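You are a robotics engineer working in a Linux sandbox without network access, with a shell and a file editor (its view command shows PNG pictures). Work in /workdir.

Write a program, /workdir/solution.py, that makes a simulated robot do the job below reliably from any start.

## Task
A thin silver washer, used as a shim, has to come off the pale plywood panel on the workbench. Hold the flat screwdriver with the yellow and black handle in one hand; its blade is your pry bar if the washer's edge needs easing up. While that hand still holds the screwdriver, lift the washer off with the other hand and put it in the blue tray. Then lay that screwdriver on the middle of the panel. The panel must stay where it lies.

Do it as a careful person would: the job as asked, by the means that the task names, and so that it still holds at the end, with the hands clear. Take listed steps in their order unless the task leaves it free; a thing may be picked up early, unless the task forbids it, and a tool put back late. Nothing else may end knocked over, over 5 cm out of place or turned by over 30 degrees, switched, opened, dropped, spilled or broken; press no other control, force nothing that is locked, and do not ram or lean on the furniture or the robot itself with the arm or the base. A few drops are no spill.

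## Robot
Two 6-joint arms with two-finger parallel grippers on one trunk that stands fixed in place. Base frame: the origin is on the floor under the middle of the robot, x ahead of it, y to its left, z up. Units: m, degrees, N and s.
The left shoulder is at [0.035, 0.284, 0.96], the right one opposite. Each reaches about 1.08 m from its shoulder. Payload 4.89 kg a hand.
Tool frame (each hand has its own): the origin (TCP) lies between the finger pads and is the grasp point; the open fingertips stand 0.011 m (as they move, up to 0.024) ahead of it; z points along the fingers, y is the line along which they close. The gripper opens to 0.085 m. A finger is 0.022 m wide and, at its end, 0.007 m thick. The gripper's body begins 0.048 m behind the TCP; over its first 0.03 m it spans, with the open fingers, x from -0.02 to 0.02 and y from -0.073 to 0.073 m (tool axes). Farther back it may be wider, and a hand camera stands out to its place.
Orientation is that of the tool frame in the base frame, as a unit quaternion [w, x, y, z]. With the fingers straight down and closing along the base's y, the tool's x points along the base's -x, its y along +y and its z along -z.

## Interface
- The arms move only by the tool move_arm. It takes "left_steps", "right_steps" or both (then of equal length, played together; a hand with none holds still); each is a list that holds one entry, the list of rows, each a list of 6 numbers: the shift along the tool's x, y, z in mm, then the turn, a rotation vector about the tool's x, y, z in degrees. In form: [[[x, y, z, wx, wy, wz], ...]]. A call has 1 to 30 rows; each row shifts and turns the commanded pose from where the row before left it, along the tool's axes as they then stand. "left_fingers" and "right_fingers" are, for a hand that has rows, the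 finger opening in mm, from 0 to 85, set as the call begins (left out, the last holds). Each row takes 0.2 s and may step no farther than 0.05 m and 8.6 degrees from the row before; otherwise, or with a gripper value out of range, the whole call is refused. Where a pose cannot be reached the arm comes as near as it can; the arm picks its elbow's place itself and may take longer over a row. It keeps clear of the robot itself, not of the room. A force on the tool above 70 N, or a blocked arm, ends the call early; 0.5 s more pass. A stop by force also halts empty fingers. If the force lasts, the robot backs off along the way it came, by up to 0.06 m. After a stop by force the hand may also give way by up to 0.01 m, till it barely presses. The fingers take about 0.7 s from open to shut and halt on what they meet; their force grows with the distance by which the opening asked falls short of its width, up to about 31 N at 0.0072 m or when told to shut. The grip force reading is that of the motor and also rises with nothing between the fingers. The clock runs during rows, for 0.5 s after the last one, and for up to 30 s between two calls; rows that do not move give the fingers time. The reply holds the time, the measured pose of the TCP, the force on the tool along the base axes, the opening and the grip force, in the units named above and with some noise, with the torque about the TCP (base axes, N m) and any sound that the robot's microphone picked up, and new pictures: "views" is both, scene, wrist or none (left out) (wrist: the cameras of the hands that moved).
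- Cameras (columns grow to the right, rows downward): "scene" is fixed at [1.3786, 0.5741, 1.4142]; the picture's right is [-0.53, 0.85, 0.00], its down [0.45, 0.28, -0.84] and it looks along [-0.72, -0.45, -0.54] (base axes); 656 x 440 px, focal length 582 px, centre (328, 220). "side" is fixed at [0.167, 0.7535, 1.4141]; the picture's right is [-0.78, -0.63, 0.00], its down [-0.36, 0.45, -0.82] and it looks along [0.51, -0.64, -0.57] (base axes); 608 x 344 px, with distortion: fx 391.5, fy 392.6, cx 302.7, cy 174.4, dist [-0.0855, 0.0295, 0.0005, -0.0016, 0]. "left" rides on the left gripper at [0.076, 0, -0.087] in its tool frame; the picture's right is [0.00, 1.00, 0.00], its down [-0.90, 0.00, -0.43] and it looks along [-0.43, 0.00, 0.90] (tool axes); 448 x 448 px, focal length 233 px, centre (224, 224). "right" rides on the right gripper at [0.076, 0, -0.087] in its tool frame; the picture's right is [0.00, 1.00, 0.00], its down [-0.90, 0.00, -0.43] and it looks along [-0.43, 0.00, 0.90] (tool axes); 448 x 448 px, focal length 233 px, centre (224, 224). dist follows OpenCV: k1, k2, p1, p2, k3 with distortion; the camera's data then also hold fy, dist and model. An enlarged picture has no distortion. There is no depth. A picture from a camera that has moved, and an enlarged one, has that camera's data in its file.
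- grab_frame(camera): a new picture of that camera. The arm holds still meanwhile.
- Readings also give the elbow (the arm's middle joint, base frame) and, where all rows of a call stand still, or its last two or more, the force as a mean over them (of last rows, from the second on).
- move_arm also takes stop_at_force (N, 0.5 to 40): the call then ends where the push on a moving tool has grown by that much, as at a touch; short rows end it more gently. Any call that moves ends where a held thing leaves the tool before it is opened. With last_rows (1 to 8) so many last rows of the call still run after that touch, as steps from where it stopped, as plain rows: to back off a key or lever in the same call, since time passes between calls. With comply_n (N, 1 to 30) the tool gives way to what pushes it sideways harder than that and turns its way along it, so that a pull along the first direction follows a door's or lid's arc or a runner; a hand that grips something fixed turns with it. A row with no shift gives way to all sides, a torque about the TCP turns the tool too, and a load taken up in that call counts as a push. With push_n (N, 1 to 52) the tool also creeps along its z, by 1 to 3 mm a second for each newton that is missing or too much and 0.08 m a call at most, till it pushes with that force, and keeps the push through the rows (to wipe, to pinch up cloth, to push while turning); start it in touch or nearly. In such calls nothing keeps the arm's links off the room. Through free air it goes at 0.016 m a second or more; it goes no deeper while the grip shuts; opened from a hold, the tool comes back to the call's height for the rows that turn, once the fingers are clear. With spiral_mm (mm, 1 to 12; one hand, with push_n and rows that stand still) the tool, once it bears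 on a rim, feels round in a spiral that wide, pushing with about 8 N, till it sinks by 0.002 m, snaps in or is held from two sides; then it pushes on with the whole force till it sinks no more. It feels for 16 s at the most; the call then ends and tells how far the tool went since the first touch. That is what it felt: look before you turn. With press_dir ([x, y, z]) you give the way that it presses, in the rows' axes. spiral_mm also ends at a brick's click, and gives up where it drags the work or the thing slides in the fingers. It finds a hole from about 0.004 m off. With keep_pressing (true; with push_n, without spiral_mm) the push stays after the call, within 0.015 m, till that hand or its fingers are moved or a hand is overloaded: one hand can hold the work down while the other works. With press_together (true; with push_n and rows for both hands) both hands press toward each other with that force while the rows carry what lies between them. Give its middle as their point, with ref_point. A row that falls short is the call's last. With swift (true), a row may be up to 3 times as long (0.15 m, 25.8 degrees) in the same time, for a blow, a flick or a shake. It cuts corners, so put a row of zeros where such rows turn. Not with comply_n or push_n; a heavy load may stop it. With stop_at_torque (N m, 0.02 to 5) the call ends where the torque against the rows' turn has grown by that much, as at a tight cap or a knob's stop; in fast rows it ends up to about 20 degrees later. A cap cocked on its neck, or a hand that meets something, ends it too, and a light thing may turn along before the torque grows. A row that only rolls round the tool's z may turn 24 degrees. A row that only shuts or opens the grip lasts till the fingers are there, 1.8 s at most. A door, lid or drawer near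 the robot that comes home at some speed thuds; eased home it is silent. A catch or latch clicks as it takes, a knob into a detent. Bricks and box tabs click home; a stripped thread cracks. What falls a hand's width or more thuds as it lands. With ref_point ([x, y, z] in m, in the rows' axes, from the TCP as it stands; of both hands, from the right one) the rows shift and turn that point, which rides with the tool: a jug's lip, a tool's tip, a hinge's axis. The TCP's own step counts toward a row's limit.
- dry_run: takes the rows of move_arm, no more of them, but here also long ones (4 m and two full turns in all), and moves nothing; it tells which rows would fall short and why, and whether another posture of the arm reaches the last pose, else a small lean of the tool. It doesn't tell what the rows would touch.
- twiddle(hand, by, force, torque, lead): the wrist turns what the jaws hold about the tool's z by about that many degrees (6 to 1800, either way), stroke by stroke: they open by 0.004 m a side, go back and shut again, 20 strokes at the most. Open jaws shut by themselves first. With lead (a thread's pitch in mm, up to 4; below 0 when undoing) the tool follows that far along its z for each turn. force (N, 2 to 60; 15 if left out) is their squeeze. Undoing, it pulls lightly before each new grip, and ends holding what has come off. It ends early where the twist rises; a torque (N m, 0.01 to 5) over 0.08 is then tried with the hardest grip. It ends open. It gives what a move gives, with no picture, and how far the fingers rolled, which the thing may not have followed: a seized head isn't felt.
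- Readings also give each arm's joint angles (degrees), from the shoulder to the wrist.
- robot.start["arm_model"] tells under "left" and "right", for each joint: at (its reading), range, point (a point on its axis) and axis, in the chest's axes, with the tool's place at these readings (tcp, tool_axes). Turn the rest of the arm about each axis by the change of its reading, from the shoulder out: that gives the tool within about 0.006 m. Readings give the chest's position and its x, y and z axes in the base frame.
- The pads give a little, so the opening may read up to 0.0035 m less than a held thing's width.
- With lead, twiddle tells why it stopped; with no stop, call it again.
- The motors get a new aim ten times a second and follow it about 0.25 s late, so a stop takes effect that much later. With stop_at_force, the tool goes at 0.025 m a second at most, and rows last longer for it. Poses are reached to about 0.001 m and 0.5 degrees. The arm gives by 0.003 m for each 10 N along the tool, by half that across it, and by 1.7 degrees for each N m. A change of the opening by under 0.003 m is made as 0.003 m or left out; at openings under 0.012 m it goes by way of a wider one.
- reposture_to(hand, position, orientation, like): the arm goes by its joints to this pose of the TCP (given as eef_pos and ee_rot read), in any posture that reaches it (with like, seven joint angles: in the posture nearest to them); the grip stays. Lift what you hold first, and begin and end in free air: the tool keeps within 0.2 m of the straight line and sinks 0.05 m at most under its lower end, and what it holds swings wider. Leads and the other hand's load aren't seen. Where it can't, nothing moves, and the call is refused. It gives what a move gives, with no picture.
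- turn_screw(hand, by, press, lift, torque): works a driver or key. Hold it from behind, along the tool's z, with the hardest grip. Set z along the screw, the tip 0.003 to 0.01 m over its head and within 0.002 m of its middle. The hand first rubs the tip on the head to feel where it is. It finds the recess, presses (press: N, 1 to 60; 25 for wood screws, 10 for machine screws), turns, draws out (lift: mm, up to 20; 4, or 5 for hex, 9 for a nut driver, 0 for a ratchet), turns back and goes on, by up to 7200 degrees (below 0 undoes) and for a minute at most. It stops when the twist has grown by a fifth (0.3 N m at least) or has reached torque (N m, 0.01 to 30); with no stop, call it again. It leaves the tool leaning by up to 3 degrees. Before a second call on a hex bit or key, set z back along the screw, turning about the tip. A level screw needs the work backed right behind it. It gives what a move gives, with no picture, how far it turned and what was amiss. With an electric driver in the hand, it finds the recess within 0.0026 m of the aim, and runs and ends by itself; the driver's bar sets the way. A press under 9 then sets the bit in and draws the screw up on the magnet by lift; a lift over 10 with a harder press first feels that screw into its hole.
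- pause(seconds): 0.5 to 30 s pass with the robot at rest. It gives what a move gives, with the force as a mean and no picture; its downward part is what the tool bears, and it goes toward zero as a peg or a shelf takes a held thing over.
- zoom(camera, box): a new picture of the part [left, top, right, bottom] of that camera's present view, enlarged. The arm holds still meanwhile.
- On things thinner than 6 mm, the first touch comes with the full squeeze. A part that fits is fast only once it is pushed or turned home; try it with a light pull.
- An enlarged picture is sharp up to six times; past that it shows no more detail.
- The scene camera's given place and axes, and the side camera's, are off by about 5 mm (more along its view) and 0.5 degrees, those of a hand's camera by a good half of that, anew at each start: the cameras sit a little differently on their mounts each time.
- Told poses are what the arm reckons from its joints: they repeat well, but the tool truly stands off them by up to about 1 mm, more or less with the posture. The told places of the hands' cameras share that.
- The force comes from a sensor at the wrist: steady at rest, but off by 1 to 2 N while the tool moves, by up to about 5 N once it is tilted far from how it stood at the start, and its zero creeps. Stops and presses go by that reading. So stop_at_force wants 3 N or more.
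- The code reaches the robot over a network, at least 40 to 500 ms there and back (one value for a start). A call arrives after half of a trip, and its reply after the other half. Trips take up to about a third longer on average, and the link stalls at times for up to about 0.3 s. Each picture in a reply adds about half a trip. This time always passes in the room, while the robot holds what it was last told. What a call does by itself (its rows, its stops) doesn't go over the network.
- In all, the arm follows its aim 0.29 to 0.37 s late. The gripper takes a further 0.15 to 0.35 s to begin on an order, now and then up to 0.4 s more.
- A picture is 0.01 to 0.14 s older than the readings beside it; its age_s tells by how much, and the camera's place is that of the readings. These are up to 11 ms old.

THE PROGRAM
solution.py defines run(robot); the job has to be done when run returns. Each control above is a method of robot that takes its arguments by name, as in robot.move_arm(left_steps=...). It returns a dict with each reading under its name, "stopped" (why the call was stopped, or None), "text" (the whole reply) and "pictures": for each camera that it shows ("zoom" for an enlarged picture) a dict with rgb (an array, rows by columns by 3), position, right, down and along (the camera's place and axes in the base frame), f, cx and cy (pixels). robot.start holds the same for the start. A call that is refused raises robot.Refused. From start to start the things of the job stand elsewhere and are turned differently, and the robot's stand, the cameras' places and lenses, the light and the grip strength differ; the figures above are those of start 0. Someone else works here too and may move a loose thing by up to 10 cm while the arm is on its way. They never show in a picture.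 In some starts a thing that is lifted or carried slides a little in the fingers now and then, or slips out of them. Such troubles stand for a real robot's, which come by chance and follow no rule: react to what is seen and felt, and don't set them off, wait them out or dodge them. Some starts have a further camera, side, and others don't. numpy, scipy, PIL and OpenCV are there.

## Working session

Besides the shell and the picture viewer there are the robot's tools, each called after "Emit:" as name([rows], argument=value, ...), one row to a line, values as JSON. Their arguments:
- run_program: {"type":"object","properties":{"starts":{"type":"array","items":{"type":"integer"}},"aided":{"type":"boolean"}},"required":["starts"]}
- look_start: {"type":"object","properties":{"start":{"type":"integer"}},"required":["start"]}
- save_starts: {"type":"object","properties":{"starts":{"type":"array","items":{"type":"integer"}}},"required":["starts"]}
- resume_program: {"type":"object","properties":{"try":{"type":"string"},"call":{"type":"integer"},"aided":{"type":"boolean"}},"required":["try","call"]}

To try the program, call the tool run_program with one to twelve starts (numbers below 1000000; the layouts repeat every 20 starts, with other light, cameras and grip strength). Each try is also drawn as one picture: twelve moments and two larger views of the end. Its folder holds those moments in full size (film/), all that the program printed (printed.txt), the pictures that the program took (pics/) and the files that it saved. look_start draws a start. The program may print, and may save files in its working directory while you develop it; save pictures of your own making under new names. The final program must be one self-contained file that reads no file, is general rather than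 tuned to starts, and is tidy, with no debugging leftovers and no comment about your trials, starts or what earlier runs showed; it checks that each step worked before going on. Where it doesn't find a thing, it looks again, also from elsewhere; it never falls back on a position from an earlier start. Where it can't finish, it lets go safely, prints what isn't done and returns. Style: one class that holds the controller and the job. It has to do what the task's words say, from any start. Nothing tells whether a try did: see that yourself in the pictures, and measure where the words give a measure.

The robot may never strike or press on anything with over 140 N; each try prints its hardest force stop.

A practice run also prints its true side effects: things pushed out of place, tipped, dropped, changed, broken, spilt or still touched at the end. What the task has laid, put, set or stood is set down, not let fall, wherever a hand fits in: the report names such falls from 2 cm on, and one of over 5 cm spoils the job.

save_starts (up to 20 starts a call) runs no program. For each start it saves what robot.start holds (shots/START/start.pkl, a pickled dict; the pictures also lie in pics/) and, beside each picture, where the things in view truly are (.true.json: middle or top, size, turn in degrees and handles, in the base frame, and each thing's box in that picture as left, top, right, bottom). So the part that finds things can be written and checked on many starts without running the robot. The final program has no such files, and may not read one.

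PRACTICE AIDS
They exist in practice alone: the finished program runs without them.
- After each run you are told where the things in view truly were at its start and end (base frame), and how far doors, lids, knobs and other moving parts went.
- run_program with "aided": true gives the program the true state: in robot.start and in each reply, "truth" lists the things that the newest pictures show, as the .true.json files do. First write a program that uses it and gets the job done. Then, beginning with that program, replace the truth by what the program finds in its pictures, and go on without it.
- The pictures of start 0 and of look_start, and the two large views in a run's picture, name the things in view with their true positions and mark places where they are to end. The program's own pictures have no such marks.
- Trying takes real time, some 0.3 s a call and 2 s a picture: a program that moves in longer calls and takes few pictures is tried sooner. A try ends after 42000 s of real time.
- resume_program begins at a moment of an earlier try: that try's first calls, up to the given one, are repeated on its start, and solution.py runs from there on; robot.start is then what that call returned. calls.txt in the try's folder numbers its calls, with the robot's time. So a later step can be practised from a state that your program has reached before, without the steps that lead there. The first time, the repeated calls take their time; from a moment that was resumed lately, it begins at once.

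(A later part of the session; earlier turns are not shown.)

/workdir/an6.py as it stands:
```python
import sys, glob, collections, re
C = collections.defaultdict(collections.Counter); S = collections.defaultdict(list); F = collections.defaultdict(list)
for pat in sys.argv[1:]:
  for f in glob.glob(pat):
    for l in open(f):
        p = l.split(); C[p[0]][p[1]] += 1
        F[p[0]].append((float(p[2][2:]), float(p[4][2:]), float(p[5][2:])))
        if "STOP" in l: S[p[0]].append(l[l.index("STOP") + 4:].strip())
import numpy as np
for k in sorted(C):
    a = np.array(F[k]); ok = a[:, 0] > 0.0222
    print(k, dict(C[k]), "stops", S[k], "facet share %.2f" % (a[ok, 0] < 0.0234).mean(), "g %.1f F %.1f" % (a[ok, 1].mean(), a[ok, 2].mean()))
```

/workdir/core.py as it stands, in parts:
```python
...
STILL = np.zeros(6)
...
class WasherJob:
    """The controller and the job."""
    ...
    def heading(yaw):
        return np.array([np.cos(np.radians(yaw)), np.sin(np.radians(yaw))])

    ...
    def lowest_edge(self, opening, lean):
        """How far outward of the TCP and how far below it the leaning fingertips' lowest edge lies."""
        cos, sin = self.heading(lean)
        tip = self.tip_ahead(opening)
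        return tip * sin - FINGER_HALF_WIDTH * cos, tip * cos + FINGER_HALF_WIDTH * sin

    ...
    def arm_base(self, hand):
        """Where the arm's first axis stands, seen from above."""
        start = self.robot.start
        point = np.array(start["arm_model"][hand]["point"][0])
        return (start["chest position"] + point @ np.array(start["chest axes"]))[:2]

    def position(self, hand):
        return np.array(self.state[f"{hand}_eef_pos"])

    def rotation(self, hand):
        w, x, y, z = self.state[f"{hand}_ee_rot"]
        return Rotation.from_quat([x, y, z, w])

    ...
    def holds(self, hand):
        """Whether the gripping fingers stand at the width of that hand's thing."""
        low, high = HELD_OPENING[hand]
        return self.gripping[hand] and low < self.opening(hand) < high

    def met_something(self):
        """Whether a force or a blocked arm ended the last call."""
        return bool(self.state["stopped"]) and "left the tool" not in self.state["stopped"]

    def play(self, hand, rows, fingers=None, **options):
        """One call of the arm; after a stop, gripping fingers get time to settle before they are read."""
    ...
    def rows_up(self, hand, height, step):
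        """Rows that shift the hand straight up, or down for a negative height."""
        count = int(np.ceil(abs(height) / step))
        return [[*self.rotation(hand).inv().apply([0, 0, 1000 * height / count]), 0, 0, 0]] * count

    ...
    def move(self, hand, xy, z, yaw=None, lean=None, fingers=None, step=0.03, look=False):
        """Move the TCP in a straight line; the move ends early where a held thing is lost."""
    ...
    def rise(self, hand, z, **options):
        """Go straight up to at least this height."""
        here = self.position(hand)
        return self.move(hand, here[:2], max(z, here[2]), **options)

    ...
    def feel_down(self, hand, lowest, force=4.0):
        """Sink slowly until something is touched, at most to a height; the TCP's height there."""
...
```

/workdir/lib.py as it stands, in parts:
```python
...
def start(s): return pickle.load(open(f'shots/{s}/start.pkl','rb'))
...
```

Emit:
run_program(starts=[1,41,61,81,101,121,141,161,181,201,221,241], aided=true)

```text
start 1: the program ran to its end; ended at 707 s after 396 calls; force stops 4, the hardest at 70 N; side effects: none; picture: runs/016_start1/film.png
truly, at the start (base frame, m): flat screwdriver middle [0.76, 0.482, 0.765], turned -14.0 degrees; washer middle [0.863, -0.201, 0.762], turned -138.0 degrees; parts tray middle [0.814, -0.366, 0.763], turned 161.0 degrees; plywood back blank middle [0.81, -0.015, 0.755], turned 0.0 degrees; spray bottle trigger middle [0.923, -0.35, 0.975], turned to -0.0 degrees (shut 0.0, open 20.0); spray bottle middle [0.96, -0.35, 0.885], turned 0.0 degrees
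truly, at the end (base frame, m): flat screwdriver middle [0.76, 0.482, 0.765], turned -14.0 degrees; washer middle [0.87, -0.203, 0.762], turned -112.0 degrees; parts tray middle [0.814, -0.366, 0.763], turned 161.0 degrees; plywood back blank middle [0.81, -0.015, 0.755], turned 0.0 degrees; spray bottle middle [0.96, -0.35, 0.885], turned 0.0 degrees; spray bottle trigger middle [0.923, -0.35, 0.975], turned to -0.0 degrees (shut 0.0, open 20.0); spares drawer middle [0.835, 0.09, 0.625], slid to 0.0 (shut 0.0, open 0.36); five-star base middle [1.305, -0.08, 0.789], turned 0.0 degrees
truly, parts that move: spray bottle trigger turns from 0 (shut) to 20 (open) degrees: -0 at the start, -0 to -0 on the way, -0 at the end; spares drawer slides from 0 (shut) to 360 (open) mm: 0 at the start, 0 to 0 on the way, 0 at the end

start 41: the program ran to its end; ended at 681 s after 398 calls; force stops 3, the hardest at 101 N; side effects: none; picture: runs/016_start41/film.png
truly, at the start (base frame, m): flat screwdriver middle [0.76, 0.482, 0.765], turned -14.0 degrees; washer middle [0.863, -0.201, 0.762], turned -138.0 degrees; parts tray middle [0.814, -0.366, 0.763], turned 161.0 degrees; plywood back blank middle [0.81, -0.015, 0.755], turned 0.0 degrees; spray bottle trigger middle [0.923, -0.35, 0.975], turned to -0.0 degrees (shut 0.0, open 20.0); spray bottle middle [0.96, -0.35, 0.885], turned 0.0 degrees
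truly, at the end (base frame, m): flat screwdriver middle [0.76, 0.482, 0.765], turned -14.0 degrees; washer middle [0.863, -0.198, 0.762], turned -169.0 degrees; parts tray middle [0.814, -0.366, 0.763], turned 161.0 degrees; plywood back blank middle [0.81, -0.015, 0.755], turned 0.0 degrees; spray bottle middle [0.96, -0.35, 0.885], turned 0.0 degrees; spray bottle trigger middle [0.923, -0.35, 0.975], turned to -0.0 degrees (shut 0.0, open 20.0); spares drawer middle [0.835, 0.09, 0.625], slid to 0.0 (shut 0.0, open 0.36); five-star base middle [1.305, -0.08, 0.789], turned 0.0 degrees
truly, parts that move: spray bottle trigger turns from 0 (shut) to 20 (open) degrees: -0 at the start, -0 to -0 on the way, -0 at the end; spares drawer slides from 0 (shut) to 360 (open) mm: 0 at the start, 0 to 0 on the way, 0 at the end

start 61: the program ran to its end; ended at 845 s after 390 calls; force stops 1, the hardest at 70 N; side effects: none; picture: runs/016_start61/film.png
truly, at the start (base frame, m): flat screwdriver middle [0.76, 0.482, 0.765], turned -14.0 degrees; washer middle [0.863, -0.201, 0.762], turned -138.0 degrees; parts tray middle [0.814, -0.366, 0.763], turned 161.0 degrees; plywood back blank middle [0.81, -0.015, 0.755], turned 0.0 degrees; spray bottle trigger middle [0.923, -0.35, 0.975], turned to -0.0 degrees (shut 0.0, open 20.0)
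truly, at the end (base frame, m): flat screwdriver middle [0.76, 0.482, 0.765], turned -14.0 degrees; washer middle [0.866, -0.214, 0.762], turned -134.0 degrees; parts tray middle [0.814, -0.366, 0.763], turned 161.0 degrees; plywood back blank middle [0.81, -0.015, 0.755], turned 0.0 degrees; spray bottle middle [0.96, -0.35, 0.885], turned 0.0 degrees; spray bottle trigger middle [0.923, -0.35, 0.975], turned to -0.0 degrees (shut 0.0, open 20.0); spares drawer middle [0.835, 0.09, 0.625], slid to 0.0 (shut 0.0, open 0.36); five-star base middle [1.305, -0.08, 0.789], turned 0.0 degrees
truly, parts that move: spray bottle trigger turns from 0 (shut) to 20 (open) degrees: -0 at the start, -0 to -0 on the way, -0 at the end; spares drawer slides from 0 (shut) to 360 (open) mm: 0 at the start, 0 to 0 on the way, 0 at the end

start 81: the program ran to its end; ended at 677 s after 403 calls; force stops 3, the hardest at 70 N; side effects: none; picture: runs/016_start81/film.png
truly, at the start (base frame, m): flat screwdriver middle [0.76, 0.482, 0.765], turned -14.0 degrees; washer middle [0.863, -0.201, 0.762], turned -138.0 degrees; parts tray middle [0.814, -0.366, 0.763], turned 161.0 degrees; plywood back blank middle [0.81, -0.015, 0.755], turned 0.0 degrees; spray bottle trigger middle [0.923, -0.35, 0.975], turned to -0.0 degrees (shut 0.0, open 20.0); spray bottle middle [0.96, -0.35, 0.885], turned 0.0 degrees
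truly, at the end (base frame, m): flat screwdriver middle [0.76, 0.482, 0.765], turned -14.0 degrees; washer middle [0.872, -0.218, 0.762], turned -157.0 degrees; parts tray middle [0.814, -0.366, 0.763], turned 161.0 degrees; plywood back blank middle [0.81, -0.015, 0.755], turned 0.0 degrees; spray bottle middle [0.96, -0.35, 0.885], turned 0.0 degrees; spray bottle trigger middle [0.923, -0.35, 0.975], turned to -0.0 degrees (shut 0.0, open 20.0); spares drawer middle [0.835, 0.09, 0.625], slid to 0.0 (shut 0.0, open 0.36); five-star base middle [1.305, -0.08, 0.789], turned 0.0 degrees
truly, parts that move: spray bottle trigger turns from 0 (shut) to 20 (open) degrees: -0 at the start, -0 to -0 on the way, -0 at the end; spares drawer slides from 0 (shut) to 360 (open) mm: 0 at the start, 0 to 0 on the way, 0 at the end

start 101: the program ran to its end; ended at 826 s after 394 calls; force stops 3, the hardest at 70 N; side effects: none; picture: runs/016_start101/film.png
truly, at the start (base frame, m): flat screwdriver middle [0.76, 0.482, 0.765], turned -14.0 degrees; washer middle [0.863, -0.201, 0.762], turned -138.0 degrees; parts tray middle [0.814, -0.366, 0.763], turned 161.0 degrees; plywood back blank middle [0.81, -0.015, 0.755], turned 0.0 degrees; spray bottle trigger middle [0.923, -0.35, 0.975], turned to -0.0 degrees (shut 0.0, open 20.0); spray bottle middle [0.96, -0.35, 0.885], turned 0.0 degrees
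truly, at the end (base frame, m): flat screwdriver middle [0.76, 0.482, 0.765], turned -14.0 degrees; washer middle [0.863, -0.202, 0.762], turned -137.0 degrees; parts tray middle [0.814, -0.366, 0.763], turned 161.0 degrees; plywood back blank middle [0.81, -0.015, 0.755], turned 0.0 degrees; spray bottle middle [0.96, -0.35, 0.885], turned 0.0 degrees; spray bottle trigger middle [0.923, -0.35, 0.975], turned to -0.0 degrees (shut 0.0, open 20.0); spares drawer middle [0.835, 0.09, 0.625], slid to 0.0 (shut 0.0, open 0.36); five-star base middle [1.305, -0.08, 0.789], turned 0.0 degrees
truly, parts that move: spray bottle trigger turns from 0 (shut) to 20 (open) degrees: -0 at the start, -0 to -0 on the way, -0 at the end; spares drawer slides from 0 (shut) to 360 (open) mm: 0 at the start, 0 to 0 on the way, 0 at the end

start 121: the program ran to its end; ended at 719 s after 387 calls; force stops 4, the hardest at 70 N; side effects: none; picture: runs/016_start121/film.png
truly, at the start (base frame, m): flat screwdriver middle [0.76, 0.482, 0.765], turned -14.0 degrees; washer middle [0.863, -0.201, 0.762], turned -138.0 degrees; parts tray middle [0.814, -0.366, 0.763], turned 161.0 degrees; plywood back blank middle [0.81, -0.015, 0.755], turned 0.0 degrees; spray bottle trigger middle [0.923, -0.35, 0.975], turned to -0.0 degrees (shut 0.0, open 20.0)
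truly, at the end (base frame, m): flat screwdriver middle [0.76, 0.482, 0.765], turned -14.0 degrees; washer middle [0.86, -0.195, 0.762], turned -145.0 degrees; parts tray middle [0.814, -0.366, 0.763], turned 161.0 degrees; plywood back blank middle [0.81, -0.015, 0.755], turned 0.0 degrees; spray bottle middle [0.96, -0.35, 0.885], turned 0.0 degrees; spray bottle trigger middle [0.923, -0.35, 0.975], turned to -0.0 degrees (shut 0.0, open 20.0); spares drawer middle [0.835, 0.09, 0.625], slid to 0.0 (shut 0.0, open 0.36); five-star base middle [1.305, -0.08, 0.789], turned 0.0 degrees
truly, parts that move: spray bottle trigger turns from 0 (shut) to 20 (open) degrees: -0 at the start, -0 to -0 on the way, -0 at the end; spares drawer slides from 0 (shut) to 360 (open) mm: 0 at the start, 0 to 0 on the way, 0 at the end

start 141: the program ran to its end; ended at 692 s after 403 calls; force stops 3, the hardest at 70 N; side effects: none; picture: runs/016_start141/film.png
truly, at the start (base frame, m): flat screwdriver middle [0.76, 0.482, 0.765], turned -14.0 degrees; washer middle [0.863, -0.201, 0.762], turned -138.0 degrees; parts tray middle [0.814, -0.366, 0.763], turned 161.0 degrees; plywood back blank middle [0.81, -0.015, 0.755], turned 0.0 degrees; spray bottle trigger middle [0.923, -0.35, 0.975], turned to -0.0 degrees (shut 0.0, open 20.0)
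truly, at the end (base frame, m): flat screwdriver middle [0.76, 0.482, 0.765], turned -14.0 degrees; washer middle [0.872, -0.21, 0.762], turned -125.0 degrees; parts tray middle [0.814, -0.366, 0.763], turned 161.0 degrees; plywood back blank middle [0.81, -0.015, 0.755], turned 0.0 degrees; spray bottle middle [0.96, -0.35, 0.885], turned 0.0 degrees; spray bottle trigger middle [0.923, -0.35, 0.975], turned to -0.0 degrees (shut 0.0, open 20.0); spares drawer middle [0.835, 0.09, 0.625], slid to 0.0 (shut 0.0, open 0.36); five-star base middle [1.305, -0.08, 0.789], turned 0.0 degrees
truly, parts that move: spray bottle trigger turns from 0 (shut) to 20 (open) degrees: -0 at the start, -0 to -0 on the way, -0 at the end; spares drawer slides from 0 (shut) to 360 (open) mm: 0 at the start, 0 to 0 on the way, 0 at the end

start 161: the program ran to its end; ended at 649 s after 399 calls; force stops 4, the hardest at 70 N; side effects: none; picture: runs/016_start161/film.png
truly, at the start (base frame, m): flat screwdriver middle [0.76, 0.482, 0.765], turned -14.0 degrees; washer middle [0.863, -0.201, 0.762], turned -138.0 degrees; parts tray middle [0.814, -0.366, 0.763], turned 161.0 degrees; plywood back blank middle [0.81, -0.015, 0.755], turned 0.0 degrees; spray bottle trigger middle [0.923, -0.35, 0.975], turned to -0.0 degrees (shut 0.0, open 20.0); spray bottle middle [0.96, -0.35, 0.885], turned 0.0 degrees
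truly, at the end (base frame, m): flat screwdriver middle [0.76, 0.482, 0.765], turned -14.0 degrees; washer middle [0.86, -0.199, 0.762], turned -150.0 degrees; parts tray middle [0.814, -0.366, 0.763], turned 161.0 degrees; plywood back blank middle [0.81, -0.015, 0.755], turned 0.0 degrees; spray bottle middle [0.96, -0.35, 0.885], turned 0.0 degrees; spray bottle trigger middle [0.923, -0.35, 0.975], turned to -0.0 degrees (shut 0.0, open 20.0); spares drawer middle [0.835, 0.09, 0.625], slid to 0.0 (shut 0.0, open 0.36); five-star base middle [1.305, -0.08, 0.789], turned 0.0 degrees
truly, parts that move: spray bottle trigger turns from 0 (shut) to 20 (open) degrees: -0 at the start, -0 to -0 on the way, -0 at the end; spares drawer slides from 0 (shut) to 360 (open) mm: 0 at the start, 0 to 0 on the way, 0 at the end

start 181: the program ran to its end; ended at 681 s after 391 calls; force stops 2, the hardest at 70 N; side effects: none; picture: runs/016_start181/film.png
truly, at the start (base frame, m): flat screwdriver middle [0.76, 0.482, 0.765], turned -14.0 degrees; washer middle [0.863, -0.201, 0.762], turned -138.0 degrees; parts tray middle [0.814, -0.366, 0.763], turned 161.0 degrees; plywood back blank middle [0.81, -0.015, 0.755], turned 0.0 degrees; spray bottle trigger middle [0.923, -0.35, 0.975], turned to -0.0 degrees (shut 0.0, open 20.0); spray bottle middle [0.96, -0.35, 0.885], turned 0.0 degrees
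truly, at the end (base frame, m): flat screwdriver middle [0.76, 0.482, 0.765], turned -14.0 degrees; washer middle [0.782, -0.146, 0.762], turned -123.0 degrees; parts tray middle [0.814, -0.366, 0.763], turned 161.0 degrees; plywood back blank middle [0.81, -0.015, 0.755], turned 0.0 degrees; spray bottle middle [0.96, -0.35, 0.885], turned 0.0 degrees; spares drawer middle [0.835, 0.09, 0.625], slid to 0.0 (shut 0.0, open 0.36); spray bottle trigger middle [0.923, -0.35, 0.975], turned to -0.0 degrees (shut 0.0, open 20.0)
truly, parts that move: spray bottle trigger turns from 0 (shut) to 20 (open) degrees: -0 at the start, -0 to -0 on the way, -0 at the end; spares drawer slides from 0 (shut) to 360 (open) mm: 0 at the start, 0 to 0 on the way, 0 at the end

start 201: the program ran to its end; ended at 694 s after 400 calls; force stops 3, the hardest at 70 N; side effects: none; picture: runs/016_start201/film.png
truly, at the start (base frame, m): flat screwdriver middle [0.76, 0.482, 0.765], turned -14.0 degrees; washer middle [0.863, -0.201, 0.762], turned -138.0 degrees; parts tray middle [0.814, -0.366, 0.763], turned 161.0 degrees; plywood back blank middle [0.81, -0.015, 0.755], turned 0.0 degrees; spray bottle trigger middle [0.923, -0.35, 0.975], turned to -0.0 degrees (shut 0.0, open 20.0); spray bottle middle [0.96, -0.35, 0.885], turned 0.0 degrees; castor middle [0.961, 0.272, 0.776], turned 80.0 degrees; third swivel hood of the base middle [0.987, 0.278, 0.776], turned to -0.0 degrees (shut 0.0, open 360.0); long screw middle [0.953, 0.398, 0.759], turned 27.0 degrees; third twin wheel of the base middle [1.006, 0.282, 0.776], turned to 0.0 degrees (shut 0.0, open 360.0); long screw middle [0.964, 0.438, 0.759], turned 121.0 degrees
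truly, at the end (base frame, m): flat screwdriver middle [0.76, 0.482, 0.765], turned -14.0 degrees; washer middle [0.916, -0.173, 0.762], turned -155.0 degrees; parts tray middle [0.814, -0.366, 0.763], turned 161.0 degrees; plywood back blank middle [0.81, -0.015, 0.755], turned 0.0 degrees; spray bottle middle [0.96, -0.35, 0.885], turned 0.0 degrees; spray bottle trigger middle [0.923, -0.35, 0.975], turned to -0.0 degrees (shut 0.0, open 20.0); spares drawer middle [0.835, 0.09, 0.625], slid to 0.0 (shut 0.0, open 0.36); five-star base middle [1.305, -0.08, 0.789], turned 0.0 degrees; castor middle [0.961, 0.272, 0.776], turned 80.0 degrees; third swivel hood of the base middle [0.987, 0.278, 0.776], turned to -0.0 degrees (shut 0.0, open 360.0); long screw middle [0.953, 0.398, 0.759], turned 27.0 degrees; third twin wheel of the base middle [1.006, 0.282, 0.776], turned to 0.0 degrees (shut 0.0, open 360.0); long screw middle [0.964, 0.438, 0.759], turned 121.0 degrees
truly, parts that move: spray bottle trigger turns from 0 (shut) to 20 (open) degrees: -0 at the start, -0 to -0 on the way, -0 at the end; third swivel hood of the base turns from 0 (shut) to 360 (open) degrees: -0 at the start, -0 to -0 on the way, -0 at the end; third twin wheel of the base turns from 0 (shut) to 360 (open) degrees: 0 at the start, 0 to 0 on the way, 0 at the end; spares drawer slides from 0 (shut) to 360 (open) mm: 0 at the start, 0 to 0 on the way, 0 at the end

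start 221: the program crashed; ended at 234 s after 130 calls; force stops 2, the hardest at 70 N; side effects: none; picture: runs/016_start221/film.png
truly, at the start (base frame, m): flat screwdriver middle [0.76, 0.482, 0.765], turned -14.0 degrees; washer middle [0.863, -0.201, 0.762], turned -138.0 degrees; parts tray middle [0.814, -0.366, 0.763], turned 161.0 degrees; plywood back blank middle [0.81, -0.015, 0.755], turned 0.0 degrees; spray bottle trigger middle [0.923, -0.35, 0.975], turned to -0.0 degrees (shut 0.0, open 20.0); spray bottle middle [0.96, -0.35, 0.885], turned 0.0 degrees
truly, at the end (base frame, m): 
truly, parts that move: spray bottle trigger turns from 0 (shut) to 20 (open) degrees: -0 at the start, -0 to -0 on the way, -0 at the end; spares drawer slides from 0 (shut) to 360 (open) mm: 0 at the start, 0 to 0 on the way, 0 at the end
Traceback (most recent call last):
  File "solution.py", line 815, in run
    j.rise(h, 0.83); W = locate(W)
                         ~~~~~~^^^
  File "solution.py", line 788, in locate
    return np.array(T(j.state, "washer")["centre"])[:2]
                    ~^^^^^^^^^^^^^^^^^^^
  File "solution.py", line 782, in <lambda>
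    T = lambda st, n: [t for t in st["truth"] if t["name"] == n][0]
                      ~~~~~~~~~~~~~~~~~~~~~~~~~~~~~~~~~~~~~~~~~~^^^
IndexError: list index out of range

start 241: the program ran to its end; ended at 691 s after 394 calls; force stops 2, the hardest at 70 N; side effects: none; picture: runs/016_start241/film.png
truly, at the start (base frame, m): flat screwdriver middle [0.76, 0.482, 0.765], turned -14.0 degrees; washer middle [0.863, -0.201, 0.762], turned -138.0 degrees; parts tray middle [0.814, -0.366, 0.763], turned 161.0 degrees; plywood back blank middle [0.81, -0.015, 0.755], turned 0.0 degrees; spray bottle trigger middle [0.923, -0.35, 0.975], turned to -0.0 degrees (shut 0.0, open 20.0); spray bottle middle [0.96, -0.35, 0.885], turned 0.0 degrees; castor middle [0.961, 0.272, 0.776], turned 80.0 degrees
truly, at the end (base frame, m): flat screwdriver middle [0.76, 0.482, 0.765], turned -14.0 degrees; washer middle [0.858, -0.202, 0.762], turned -118.0 degrees; parts tray middle [0.814, -0.366, 0.763], turned 161.0 degrees; plywood back blank middle [0.81, -0.015, 0.755], turned 0.0 degrees; spray bottle middle [0.96, -0.35, 0.885], turned 0.0 degrees; spray bottle trigger middle [0.923, -0.35, 0.975], turned to -0.0 degrees (shut 0.0, open 20.0); spares drawer middle [0.835, 0.09, 0.625], slid to 0.0 (shut 0.0, open 0.36); five-star base middle [1.305, -0.08, 0.789], turned 0.0 degrees; castor middle [0.961, 0.272, 0.776], turned 80.0 degrees
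truly, parts that move: spray bottle trigger turns from 0 (shut) to 20 (open) degrees: -0 at the start, -0 to -0 on the way, -0 at the end; spares drawer slides from 0 (shut) to 360 (open) mm: 0 at the start, 0 to 0 on the way, 0 at the end
```

```bash
cd /workdir; python3 an6.py 'runs/016_*/res.txt'
```

```text
A_base {'OK': 93, 'liftFAIL': 9} stops [] facet share 0.30 g 16.9 F 5.2
B_lean5 {'closeFAIL': 77, 'liftFAIL': 14, 'OK': 11} stops ['close 70 N', 'close 70 N', 'close 70 N', 'close 70 N', 'close 70 N', 'close 70 N', 'close 70 N', 'lift 70 N', 'close 70 N', 'close 70 N', 'close 70 N', 'close 70 N', 'lift 70 N', 'close 70 N', 'close 70 N'] facet share 0.67 g 12.8 F 5.9
C_press5 {'OK': 82, 'liftFAIL': 14, 'closeFAIL': 5} stops ['close 70 N', 'lift 70 N', 'lift 70 N', 'close 70 N', 'lift 70 N', 'close 70 N', 'close 70 N'] facet share 0.32 g 16.3 F 11.3
D_light28 {'OK': 92, 'liftFAIL': 1, 'closeFAIL': 8} stops ['close 101'] facet share 0.29 g 16.5 F 2.3
E_twostage {'OK': 89, 'liftFAIL': 9, 'closeFAIL': 4} stops ['close 70 N', 'close 70 N'] facet share 0.38 g 17.4 F 5.2
F_lean10press3 {'OK': 62, 'liftFAIL': 35, 'closeFAIL': 5} stops ['lift 70 N', 'lift 70 N', 'lift 70 N', 'lift 70 N', 'close 70 N', 'lift 70 N'] facet share 0.47 g 17.4 F 7.8
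```

```bash
cd /workdir; cat runs/010_start4/printed.txt | head -22; echo; grep -h B_lean5 runs/016_start{1,41}/res.txt; echo; grep -h -v " OK " runs/016_*/res.txt | grep "^[ADE]" | sort | cut -c1-90
```

```text
6 -0.001 z=0.7854 closed z=0.7861 w=0.0208 closeFAIL [-21.  -2.] 0
6 0.001 z=0.7852 closed z=0.7860 w=0.0232 OK [0. 0.] 0
6 0.003 z=0.7853 closed z=0.7860 w=0.0237 OK [1. 0.] 0
6 0.005 z=0.7851 closed z=0.7860 w=0.0232 OK [2. 1.] 0
6 0.007 z=0.7852 closed z=0.7861 w=0.0232 OK [1. 1.] 0
12 -0.001 z=0.7861 closed z=0.7868 w=0.0232 OK [1. 0.] 0
12 0.001 z=0.7860 closed z=0.7869 w=0.0232 OK [-1.  0.] 0
12 0.003 z=0.7859 closed z=0.7869 w=0.0232 OK [2. 1.] 0
12 0.005 z=0.7862 closed z=0.7868 w=0.0232 OK [-1.  0.] 0
12 0.007 z=0.7859 closed z=0.7867 w=0.0227 OK [0. 0.] 0
16 -0.001 z=0.7865 closed z=0.7871 w=0.0232 OK [1. 1.] 0
16 0.001 z=0.7867 closed z=0.7870 w=0.0232 OK [0. 0.] 0
16 0.003 z=0.7863 closed z=0.7869 w=0.0232 OK [0. 0.] 0
16 0.005 z=0.7863 closed z=0.7869 w=0.0232 OK [0. 1.] 0
16 0.007 z=0.7862 closed z=0.7870 w=0.0224 liftFAIL [-1.  6.] 0
20 -0.001 z=0.7868 closed z=0.7871 w=0.0237 OK [0. 0.] 0
20 0.001 z=0.7864 closed z=0.7873 w=0.0232 OK [1. 0.] 0
20 0.003 z=0.7865 closed z=0.7873 w=0.0232 OK [1. 0.] 0
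20 0.005 z=0.7867 closed z=0.7899 w=0.0211 closeFAIL [ 0. 11.] 0
20 0.007 z=0.7865 closed z=0.7873 w=0.0211 closeFAIL [2. 1.] 0

B_lean5 closeFAIL w=0.0209 z=0.0033 g=0.1 F=1.6
B_lean5 closeFAIL w=0.0212 z=0.0024 g=1.0 F=8.4
B_lean5 OK w=0.0232 z=0.0007 g=16.9 F=5.9
B_lean5 closeFAIL w=0.0209 z=0.0029 g=0.6 F=7.4
B_lean5 closeFAIL w=0.0212 z=0.0032 g=0.0 F=0.6
B_lean5 closeFAIL w=0.0187 z=0.0030 g=0.3 F=5.0 STOPclose 70 N
B_lean5 closeFAIL w=0.0212 z=0.0024 g=0.4 F=7.0
B_lean5 closeFAIL w=0.0209 z=0.0032 g=0.3 F=5.2 STOPclose 70 N
B_lean5 OK w=0.0236 z=0.0005 g=17.6 F=7.4
B_lean5 closeFAIL w=0.0209 z=0.0023 g=0.8 F=8.8
B_lean5 closeFAIL w=0.0209 z=0.0009 g=0.8 F=2.3
B_lean5 closeFAIL w=0.0211 z=0.0023 g=1.4 F=7.6
B_lean5 closeFAIL w=0.0211 z=0.0026 g=0.5 F=7.7
B_lean5 closeFAIL w=0.0211 z=0.0023 g=0.8 F=8.3
B_lean5 closeFAIL w=0.0209 z=0.0032 g=0.0 F=1.1
B_lean5 closeFAIL w=0.0211 z=0.0028 g=0.5 F=8.3
B_lean5 closeFAIL w=0.0209 z=0.0024 g=0.7 F=9.5
B_lean5 closeFAIL w=0.0209 z=0.0029 g=0.5 F=8.7

A_base liftFAIL w=0.0234 z=0.0011 g=19.8 F=6.2
A_base liftFAIL w=0.0238 z=0.0011 g=16.8 F=7.0
A_base liftFAIL w=0.0238 z=0.0012 g=17.2 F=5.4
A_base liftFAIL w=0.0239 z=0.0011 g=16.9 F=6.4
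A_base liftFAIL w=0.0239 z=0.0014 g=17.4 F=6.1
A_base liftFAIL w=0.024 z=0.0011 g=17.8 F=6.0
A_base liftFAIL w=0.0241 z=0.0011 g=18.1 F=6.3
A_base liftFAIL w=0.0241 z=0.0011 g=19.0 F=6.5
A_base liftFAIL w=0.0241 z=0.0013 g=17.3 F=7.2
D_light28 closeFAIL w=0.0168 z=0.0033 g=0.0 F=3.3
D_light28 closeFAIL w=0.0188 z=0.0027 g=0.1 F=5.9 STOPclose 101 
D_light28 closeFAIL w=0.0204 z=0.0029 g=0.1 F=5.6
D_light28 closeFAIL w=0.0211 z=0.0030 g=0.1 F=1.1
D_light28 closeFAIL w=0.0213 z=0.0030 g=0.0 F=2.1
D_light28 closeFAIL w=0.0216 z=0.0027 g=0.0 F=0.7
D_light28 closeFAIL w=0.0216 z=0.0030 g=0.4 F=0.5
D_light28 closeFAIL w=0.0216 z=0.0031 g=0.0 F=0.9
D_light28 liftFAIL w=0.0241 z=0.0009 g=18.7 F=2.6
E_twostage closeFAIL w=0.018 z=0.0035 g=0.0 F=7.4 STOPclose 70 N
E_twostage closeFAIL w=0.0203 z=0.0009 g=0.0 F=5.0
E_twostage closeFAIL w=0.022 z=0.0032 g=0.1 F=2.0
E_twostage closeFAIL w=0.0238 z=0.0009 g=17.1 F=2.1 STOPclose 70 N
E_twostage liftFAIL w=0.0236 z=0.0012 g=17.7 F=6.6
E_twostage liftFAIL w=0.0237 z=0.0011 g=19.1 F=5.4
E_twostage liftFAIL w=0.0237 z=0.0014 g=18.8 F=5.6
E_twostage liftFAIL w=0.0238 z=0.0013 g=18.3 F=6.9
E_twostage liftFAIL w=0.0239 z=0.0010 g=17.3 F=6.6
E_twostage liftFAIL w=0.0239 z=0.0011 g=18.4 F=7.4
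E_twostage liftFAIL w=0.024 z=0.0013 g=19.7 F=5.9
E_twostage liftFAIL w=0.0241 z=0.0012 g=17.5 F=5.4
E_twostage liftFAIL w=0.0242 z=0.0012 g=19.6 F=6.7
```

```bash
cd /workdir && python3 - <<'EOF'
import glob, collections, numpy as np
R = collections.defaultdict(list)
for f in glob.glob('runs/016_*/res.txt'):
    for l in open(f):
        p = l.split(); R[p[0]].append((p[1], float(p[2][2:]), float(p[3][2:]), float(p[4][2:]), float(p[5][2:])))
for k in sorted(R):
    for res in ('OK', 'liftFAIL', 'closeFAIL'):
        a = np.array([r[1:] for r in R[k] if r[0] == res])
        if len(a): print(k, res, len(a), 'w', np.percentile(a[:, 0], [10, 50, 90]).round(4), 'dz', np.percentile(a[:, 1] * 1000, [10, 50, 90]).round(2), 'F', np.percentile(a[:, 3], [10, 50, 90]).round(1))
EOF
tail -12 runs/016_start221/log.txt | cut -c1-170; tail -3 runs/016_start221/res.txt
```

```text
A_base OK 93 w [0.0231 0.0238 0.0241] dz [0.6 0.8 0.9] F [4.  5.  6.3]
A_base liftFAIL 9 w [0.0237 0.0239 0.0241] dz [1.1  1.1  1.32] F [5.9 6.3 7. ]
B_lean5 OK 11 w [0.0231 0.0232 0.0236] dz [0.5 0.7 1.1] F [3.9 6.3 7. ]
B_lean5 liftFAIL 14 w [0.0226 0.0231 0.0238] dz [0.7  0.85 1.91] F [4.2 5.8 8.1]
B_lean5 closeFAIL 77 w [0.0183 0.0209 0.0217] dz [2.26 2.8  3.24] F [3.2 7.7 9.7]
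C_press5 OK 82 w [0.0231 0.0237 0.0241] dz [0.5 0.7 0.9] F [10.3 11.2 12.3]
C_press5 liftFAIL 14 w [0.0236 0.0239 0.0241] dz [0.63 0.85 1.17] F [10.7 11.4 11.8]
C_press5 closeFAIL 5 w [0.0176 0.0183 0.02  ] dz [1.68 3.3  3.84] F [ 5.6  6.2 10.6]
D_light28 OK 92 w [0.0231 0.0237 0.0241] dz [0.3 0.4 0.4] F [0.4 2.4 4. ]
D_light28 liftFAIL 1 w [0.0241 0.0241 0.0241] dz [0.9 0.9 0.9] F [2.6 2.6 2.6]
D_light28 closeFAIL 8 w [0.0182 0.0212 0.0216] dz [2.7  3.   3.16] F [0.6 1.6 5.7]
E_twostage OK 89 w [0.0231 0.0236 0.024 ] dz [0.5  0.7  0.92] F [4.2 5.  6.5]
E_twostage liftFAIL 9 w [0.0237 0.0239 0.0241] dz [1.08 1.2  1.32] F [5.4 6.6 7. ]
E_twostage closeFAIL 4 w [0.0187 0.0212 0.0233] dz [0.9  2.05 3.41] F [2.  3.6 6.7]
F_lean10press3 OK 62 w [0.0231 0.0232 0.0241] dz [0.5 0.7 0.9] F [7.1 7.9 9. ]
F_lean10press3 liftFAIL 35 w [0.0231 0.0236 0.0239] dz [0.5  0.7  1.02] F [6.6 7.8 8.9]
F_lean10press3 closeFAIL 5 w [0.0196 0.0209 0.0228] dz [0.9 2.3 2.9] F [ 1.5  8.6 10.7]
 211.4 right n= 3 f=None [0.9319, -0.2169, 0.7913] yaw=14 F=[0.2, 0.1, -0.6] wL=0.0853 wR=0.0215  stopped in row 3 (right hand): the held thing left the tool; the command
 214.8 right n= 5 f=0.034 [0.9319, -0.2169, 0.7978] yaw=14 F=[0.5, 0.7, -0.6] wL=0.0853 wR=0.0345   ['stops so far: 1, the hardest at 70 N']
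 216.0 right n= 2 f=None [0.9319, -0.217, 0.8301] yaw=14 F=[0.3, 0.9, -0.9] wL=0.0853 wR=0.0345   ['stops so far: 1, the hardest at 70 N']
 217.7 right n= 4 f=0.06 [0.927, -0.2192, 0.8591] yaw=0 F=[0.6, 0.8, -0.2] wL=0.0853 wR=0.0603   ['stops so far: 1, the hardest at 70 N']
 220.0 right n= 7 f=0.034 [0.9329, -0.2189, 0.791] yaw=28 F=[-0.2, -0.2, 0.3] wL=0.0853 wR=0.0345   ['stops so far: 1, the hardest at 70 N']
 222.2 right n= 9 f=None [0.9335, -0.2191, 0.784] yaw=28 F=[-0.8, 0.4, 1.6] wL=0.0853 wR=0.0345 TOUCH stopped in row 8 (right hand): the force on the tool changed by as m
 223.5 right n= 2 f=None [0.9337, -0.2193, 0.7838] yaw=28 F=[-1.9, 0.0, 8.4] wL=0.0853 wR=0.0348   ['stops so far: 1, the hardest at 70 N']
 225.7 right n= 3 f=0.021 [0.934, -0.2196, 0.7849] yaw=28 F=[-1.9, -0.3, 10.9] wL=0.0853 wR=0.0241   ['stops so far: 1, the hardest at 70 N']
 226.8 right n= 3 f=None [0.9344, -0.2201, 0.7877] yaw=28 F=[1.8, -0.5, 3.8] wL=0.0853 wR=0.0209  stopped in row 2 (right hand): the force on the tool passed its limit at
 230.2 right n= 5 f=0.034 [0.9337, -0.2198, 0.7914] yaw=28 F=[-0.3, 0.3, -0.7] wL=0.0853 wR=0.0339   ['stops so far: 2, the hardest at 70 N']
 231.4 right n= 2 f=None [0.9339, -0.2198, 0.8297] yaw=28 F=[0.0, 0.6, -0.8] wL=0.0853 wR=0.0339   ['stops so far: 2, the hardest at 70 N']
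 233.4 right n= 6 f=0.06 [0.9282, -0.2221, 0.8602] yaw=0 F=[-0.2, 0.7, -0.1] wL=0.0853 wR=0.06   ['stops so far: 2, the hardest at 70 N']
F_lean10press3 closeFAIL w=0.0209 z=0.0023 g=4.9 F=9.6
A_base OK w=0.0232 z=0.0007 g=19.8 F=5.3
B_lean5 liftFAIL w=0.0232 z=0.0011 g=20.2 F=5.7
```

View /workdir/runs/016_start221/film.png

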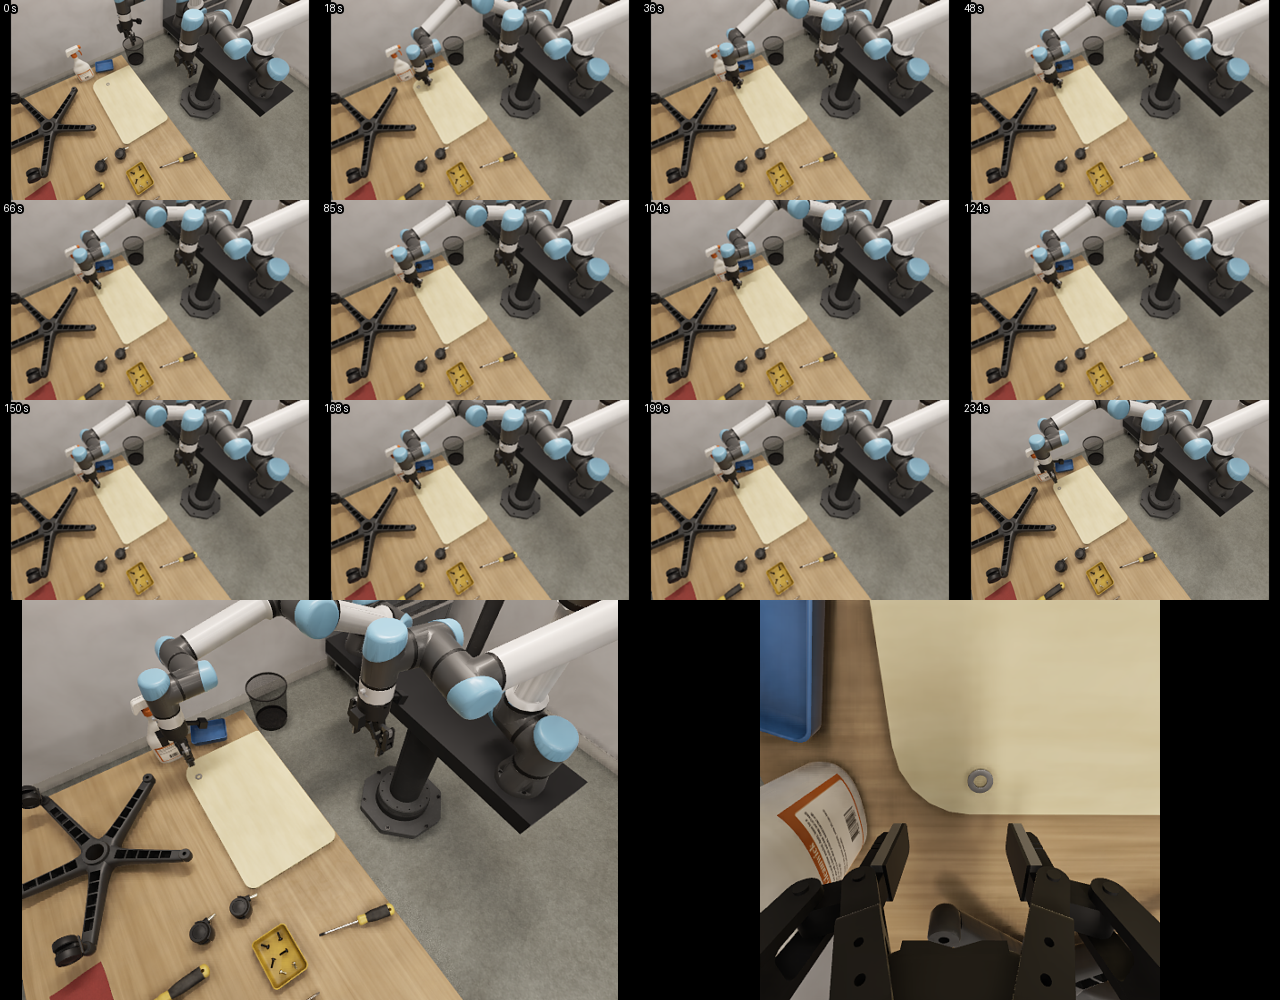

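```bash
cd /workdir && cat > exp7.py <<'EOF'

def run(robot):
    j = WasherJob(robot); j.bench = 0.761; h = "right"
    def T(st):
        return ([t for t in st["truth"] or [] if t["name"] == "washer"] or [None])[0]
    W = np.array(T(robot.start)["centre"])[:2]
    rng = np.random.default_rng(int(robot.start["pictures"]["left"]["rgb"].sum()))
    def locate(W):
        for k in range(4):
            V = W - max(0, np.linalg.norm(W - j.arm_base(h)) - 0.87) * j.heading(25)
            j.move(h, V, 0.86 + 0.03 * k, 0.0, 3.0, fingers=0.06, look=True)
            if T(j.state): return np.array(T(j.state)["centre"])[:2]
    W = locate(W); W = locate(W)
    names = list(COND); first = rng.integers(len(names))
    for i in range(N):
        name = names[(first + i) % len(names)]
        opening, press, closes, lean, inset, kw = COND[name]
        if W is None or np.linalg.norm(W - j.arm_base(h)) > 0.915: print("too far"); break
        yaw = rng.uniform(5, 35); off = np.zeros(2)
        if lean:
            off = (j.lowest_edge(0.024, lean)[0] + inset) * j.heading(yaw)
        j.move(h, W - off + rng.uniform(-0.001, 0.001, 2), 0.792, yaw, lean, fingers=opening)
        z = j.feel_down(h, 0.775)
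        if press: j.play(h, j.rows_up(h, -press, 0.005) + [STILL])
        t = T(j.state); R = j.rotation(h); info = "nan nan nan"
        if t:
            d = (np.array(t["centre"])[:2] - j.position(h)[:2] - off) * 1000
            info = f"{(t['yaw'] - j.yaw(h)) % 360:.1f} {d @ j.heading(yaw):.1f} {d @ j.heading(yaw + 90):.1f}"
        info += f" {np.degrees(R.apply([0, 1, 0])[2]):.2f} {np.degrees(np.arcsin(R.apply([1, 0, 0])[2])) + lean:.2f}"
        stop = ""
        for c in closes:
            j.play(h, [STILL] * 3, c, **kw)
            if j.met_something(): stop += " STOPclose" + j.state["stopped"].split("limit at")[-1][:5]
        j.gripping[h] = True
        res = "closeFAIL"; w0 = j.opening(h); z0 = j.position(h)[2]; g0 = j.state["right_gripper_force"]; f0 = j.state["right_ft_force"][2]
        if j.holds(h) and not stop:
            j.play(h, j.rows_up(h, 0.007 + max(press, 0), 0.004))
            res = "OK" if j.holds(h) else "liftFAIL"
            if j.met_something(): stop += " STOPlift" + j.state["stopped"].split("limit at")[-1][:5]
            if j.holds(h): j.play(h, j.rows_up(h, z0 - j.position(h)[2] - 0.0005, 0.004))
        held = j.holds(h) and not stop; W = j.position(h)[:2] + off
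        j.play(h, [STILL] * 4 + j.rows_up(h, 0.006, 0.01), 0.034)
        if T(j.state) and T(j.state)["centre"][2] < 0.764: W = np.array(T(j.state)["centre"])[:2]
        else: j.rise(h, 0.83); W = locate(W)
        open("res.txt", "a").write(f"{name} {res} w={w0} z={z0 - z:.4f} g={g0} F={f0} {info}{stop}\n")
        if T(j.state) and T(j.state)["centre"][2] < 0.76: print("off panel"); break
EOF
(cat core.py hooks.py exp7.py; cat <<'EOF'
N = 54
COND = {"G_press05": (0.034, 0.0005, (0.021,), 0, 0, {}),
        "I_open40": (0.040, 0.0, (0.021,), 0, 0, {}),
        "J_23_20": (0.032, 0.001, (0.023, 0.020), 0, 0, {}),
        "L_lean10": (0.034, 0.001, (0.021,), 10, 0.0015, {}),
        "M_lean5": (0.034, 0.001, (0.021,), 5, 0.003, {}),
        "N_lean20": (0.034, 0.001, (0.021,), 20, 0.0005, {})}
EOF
) > solution.py; python3 -m py_compile solution.py
```

```text
(no output)
```

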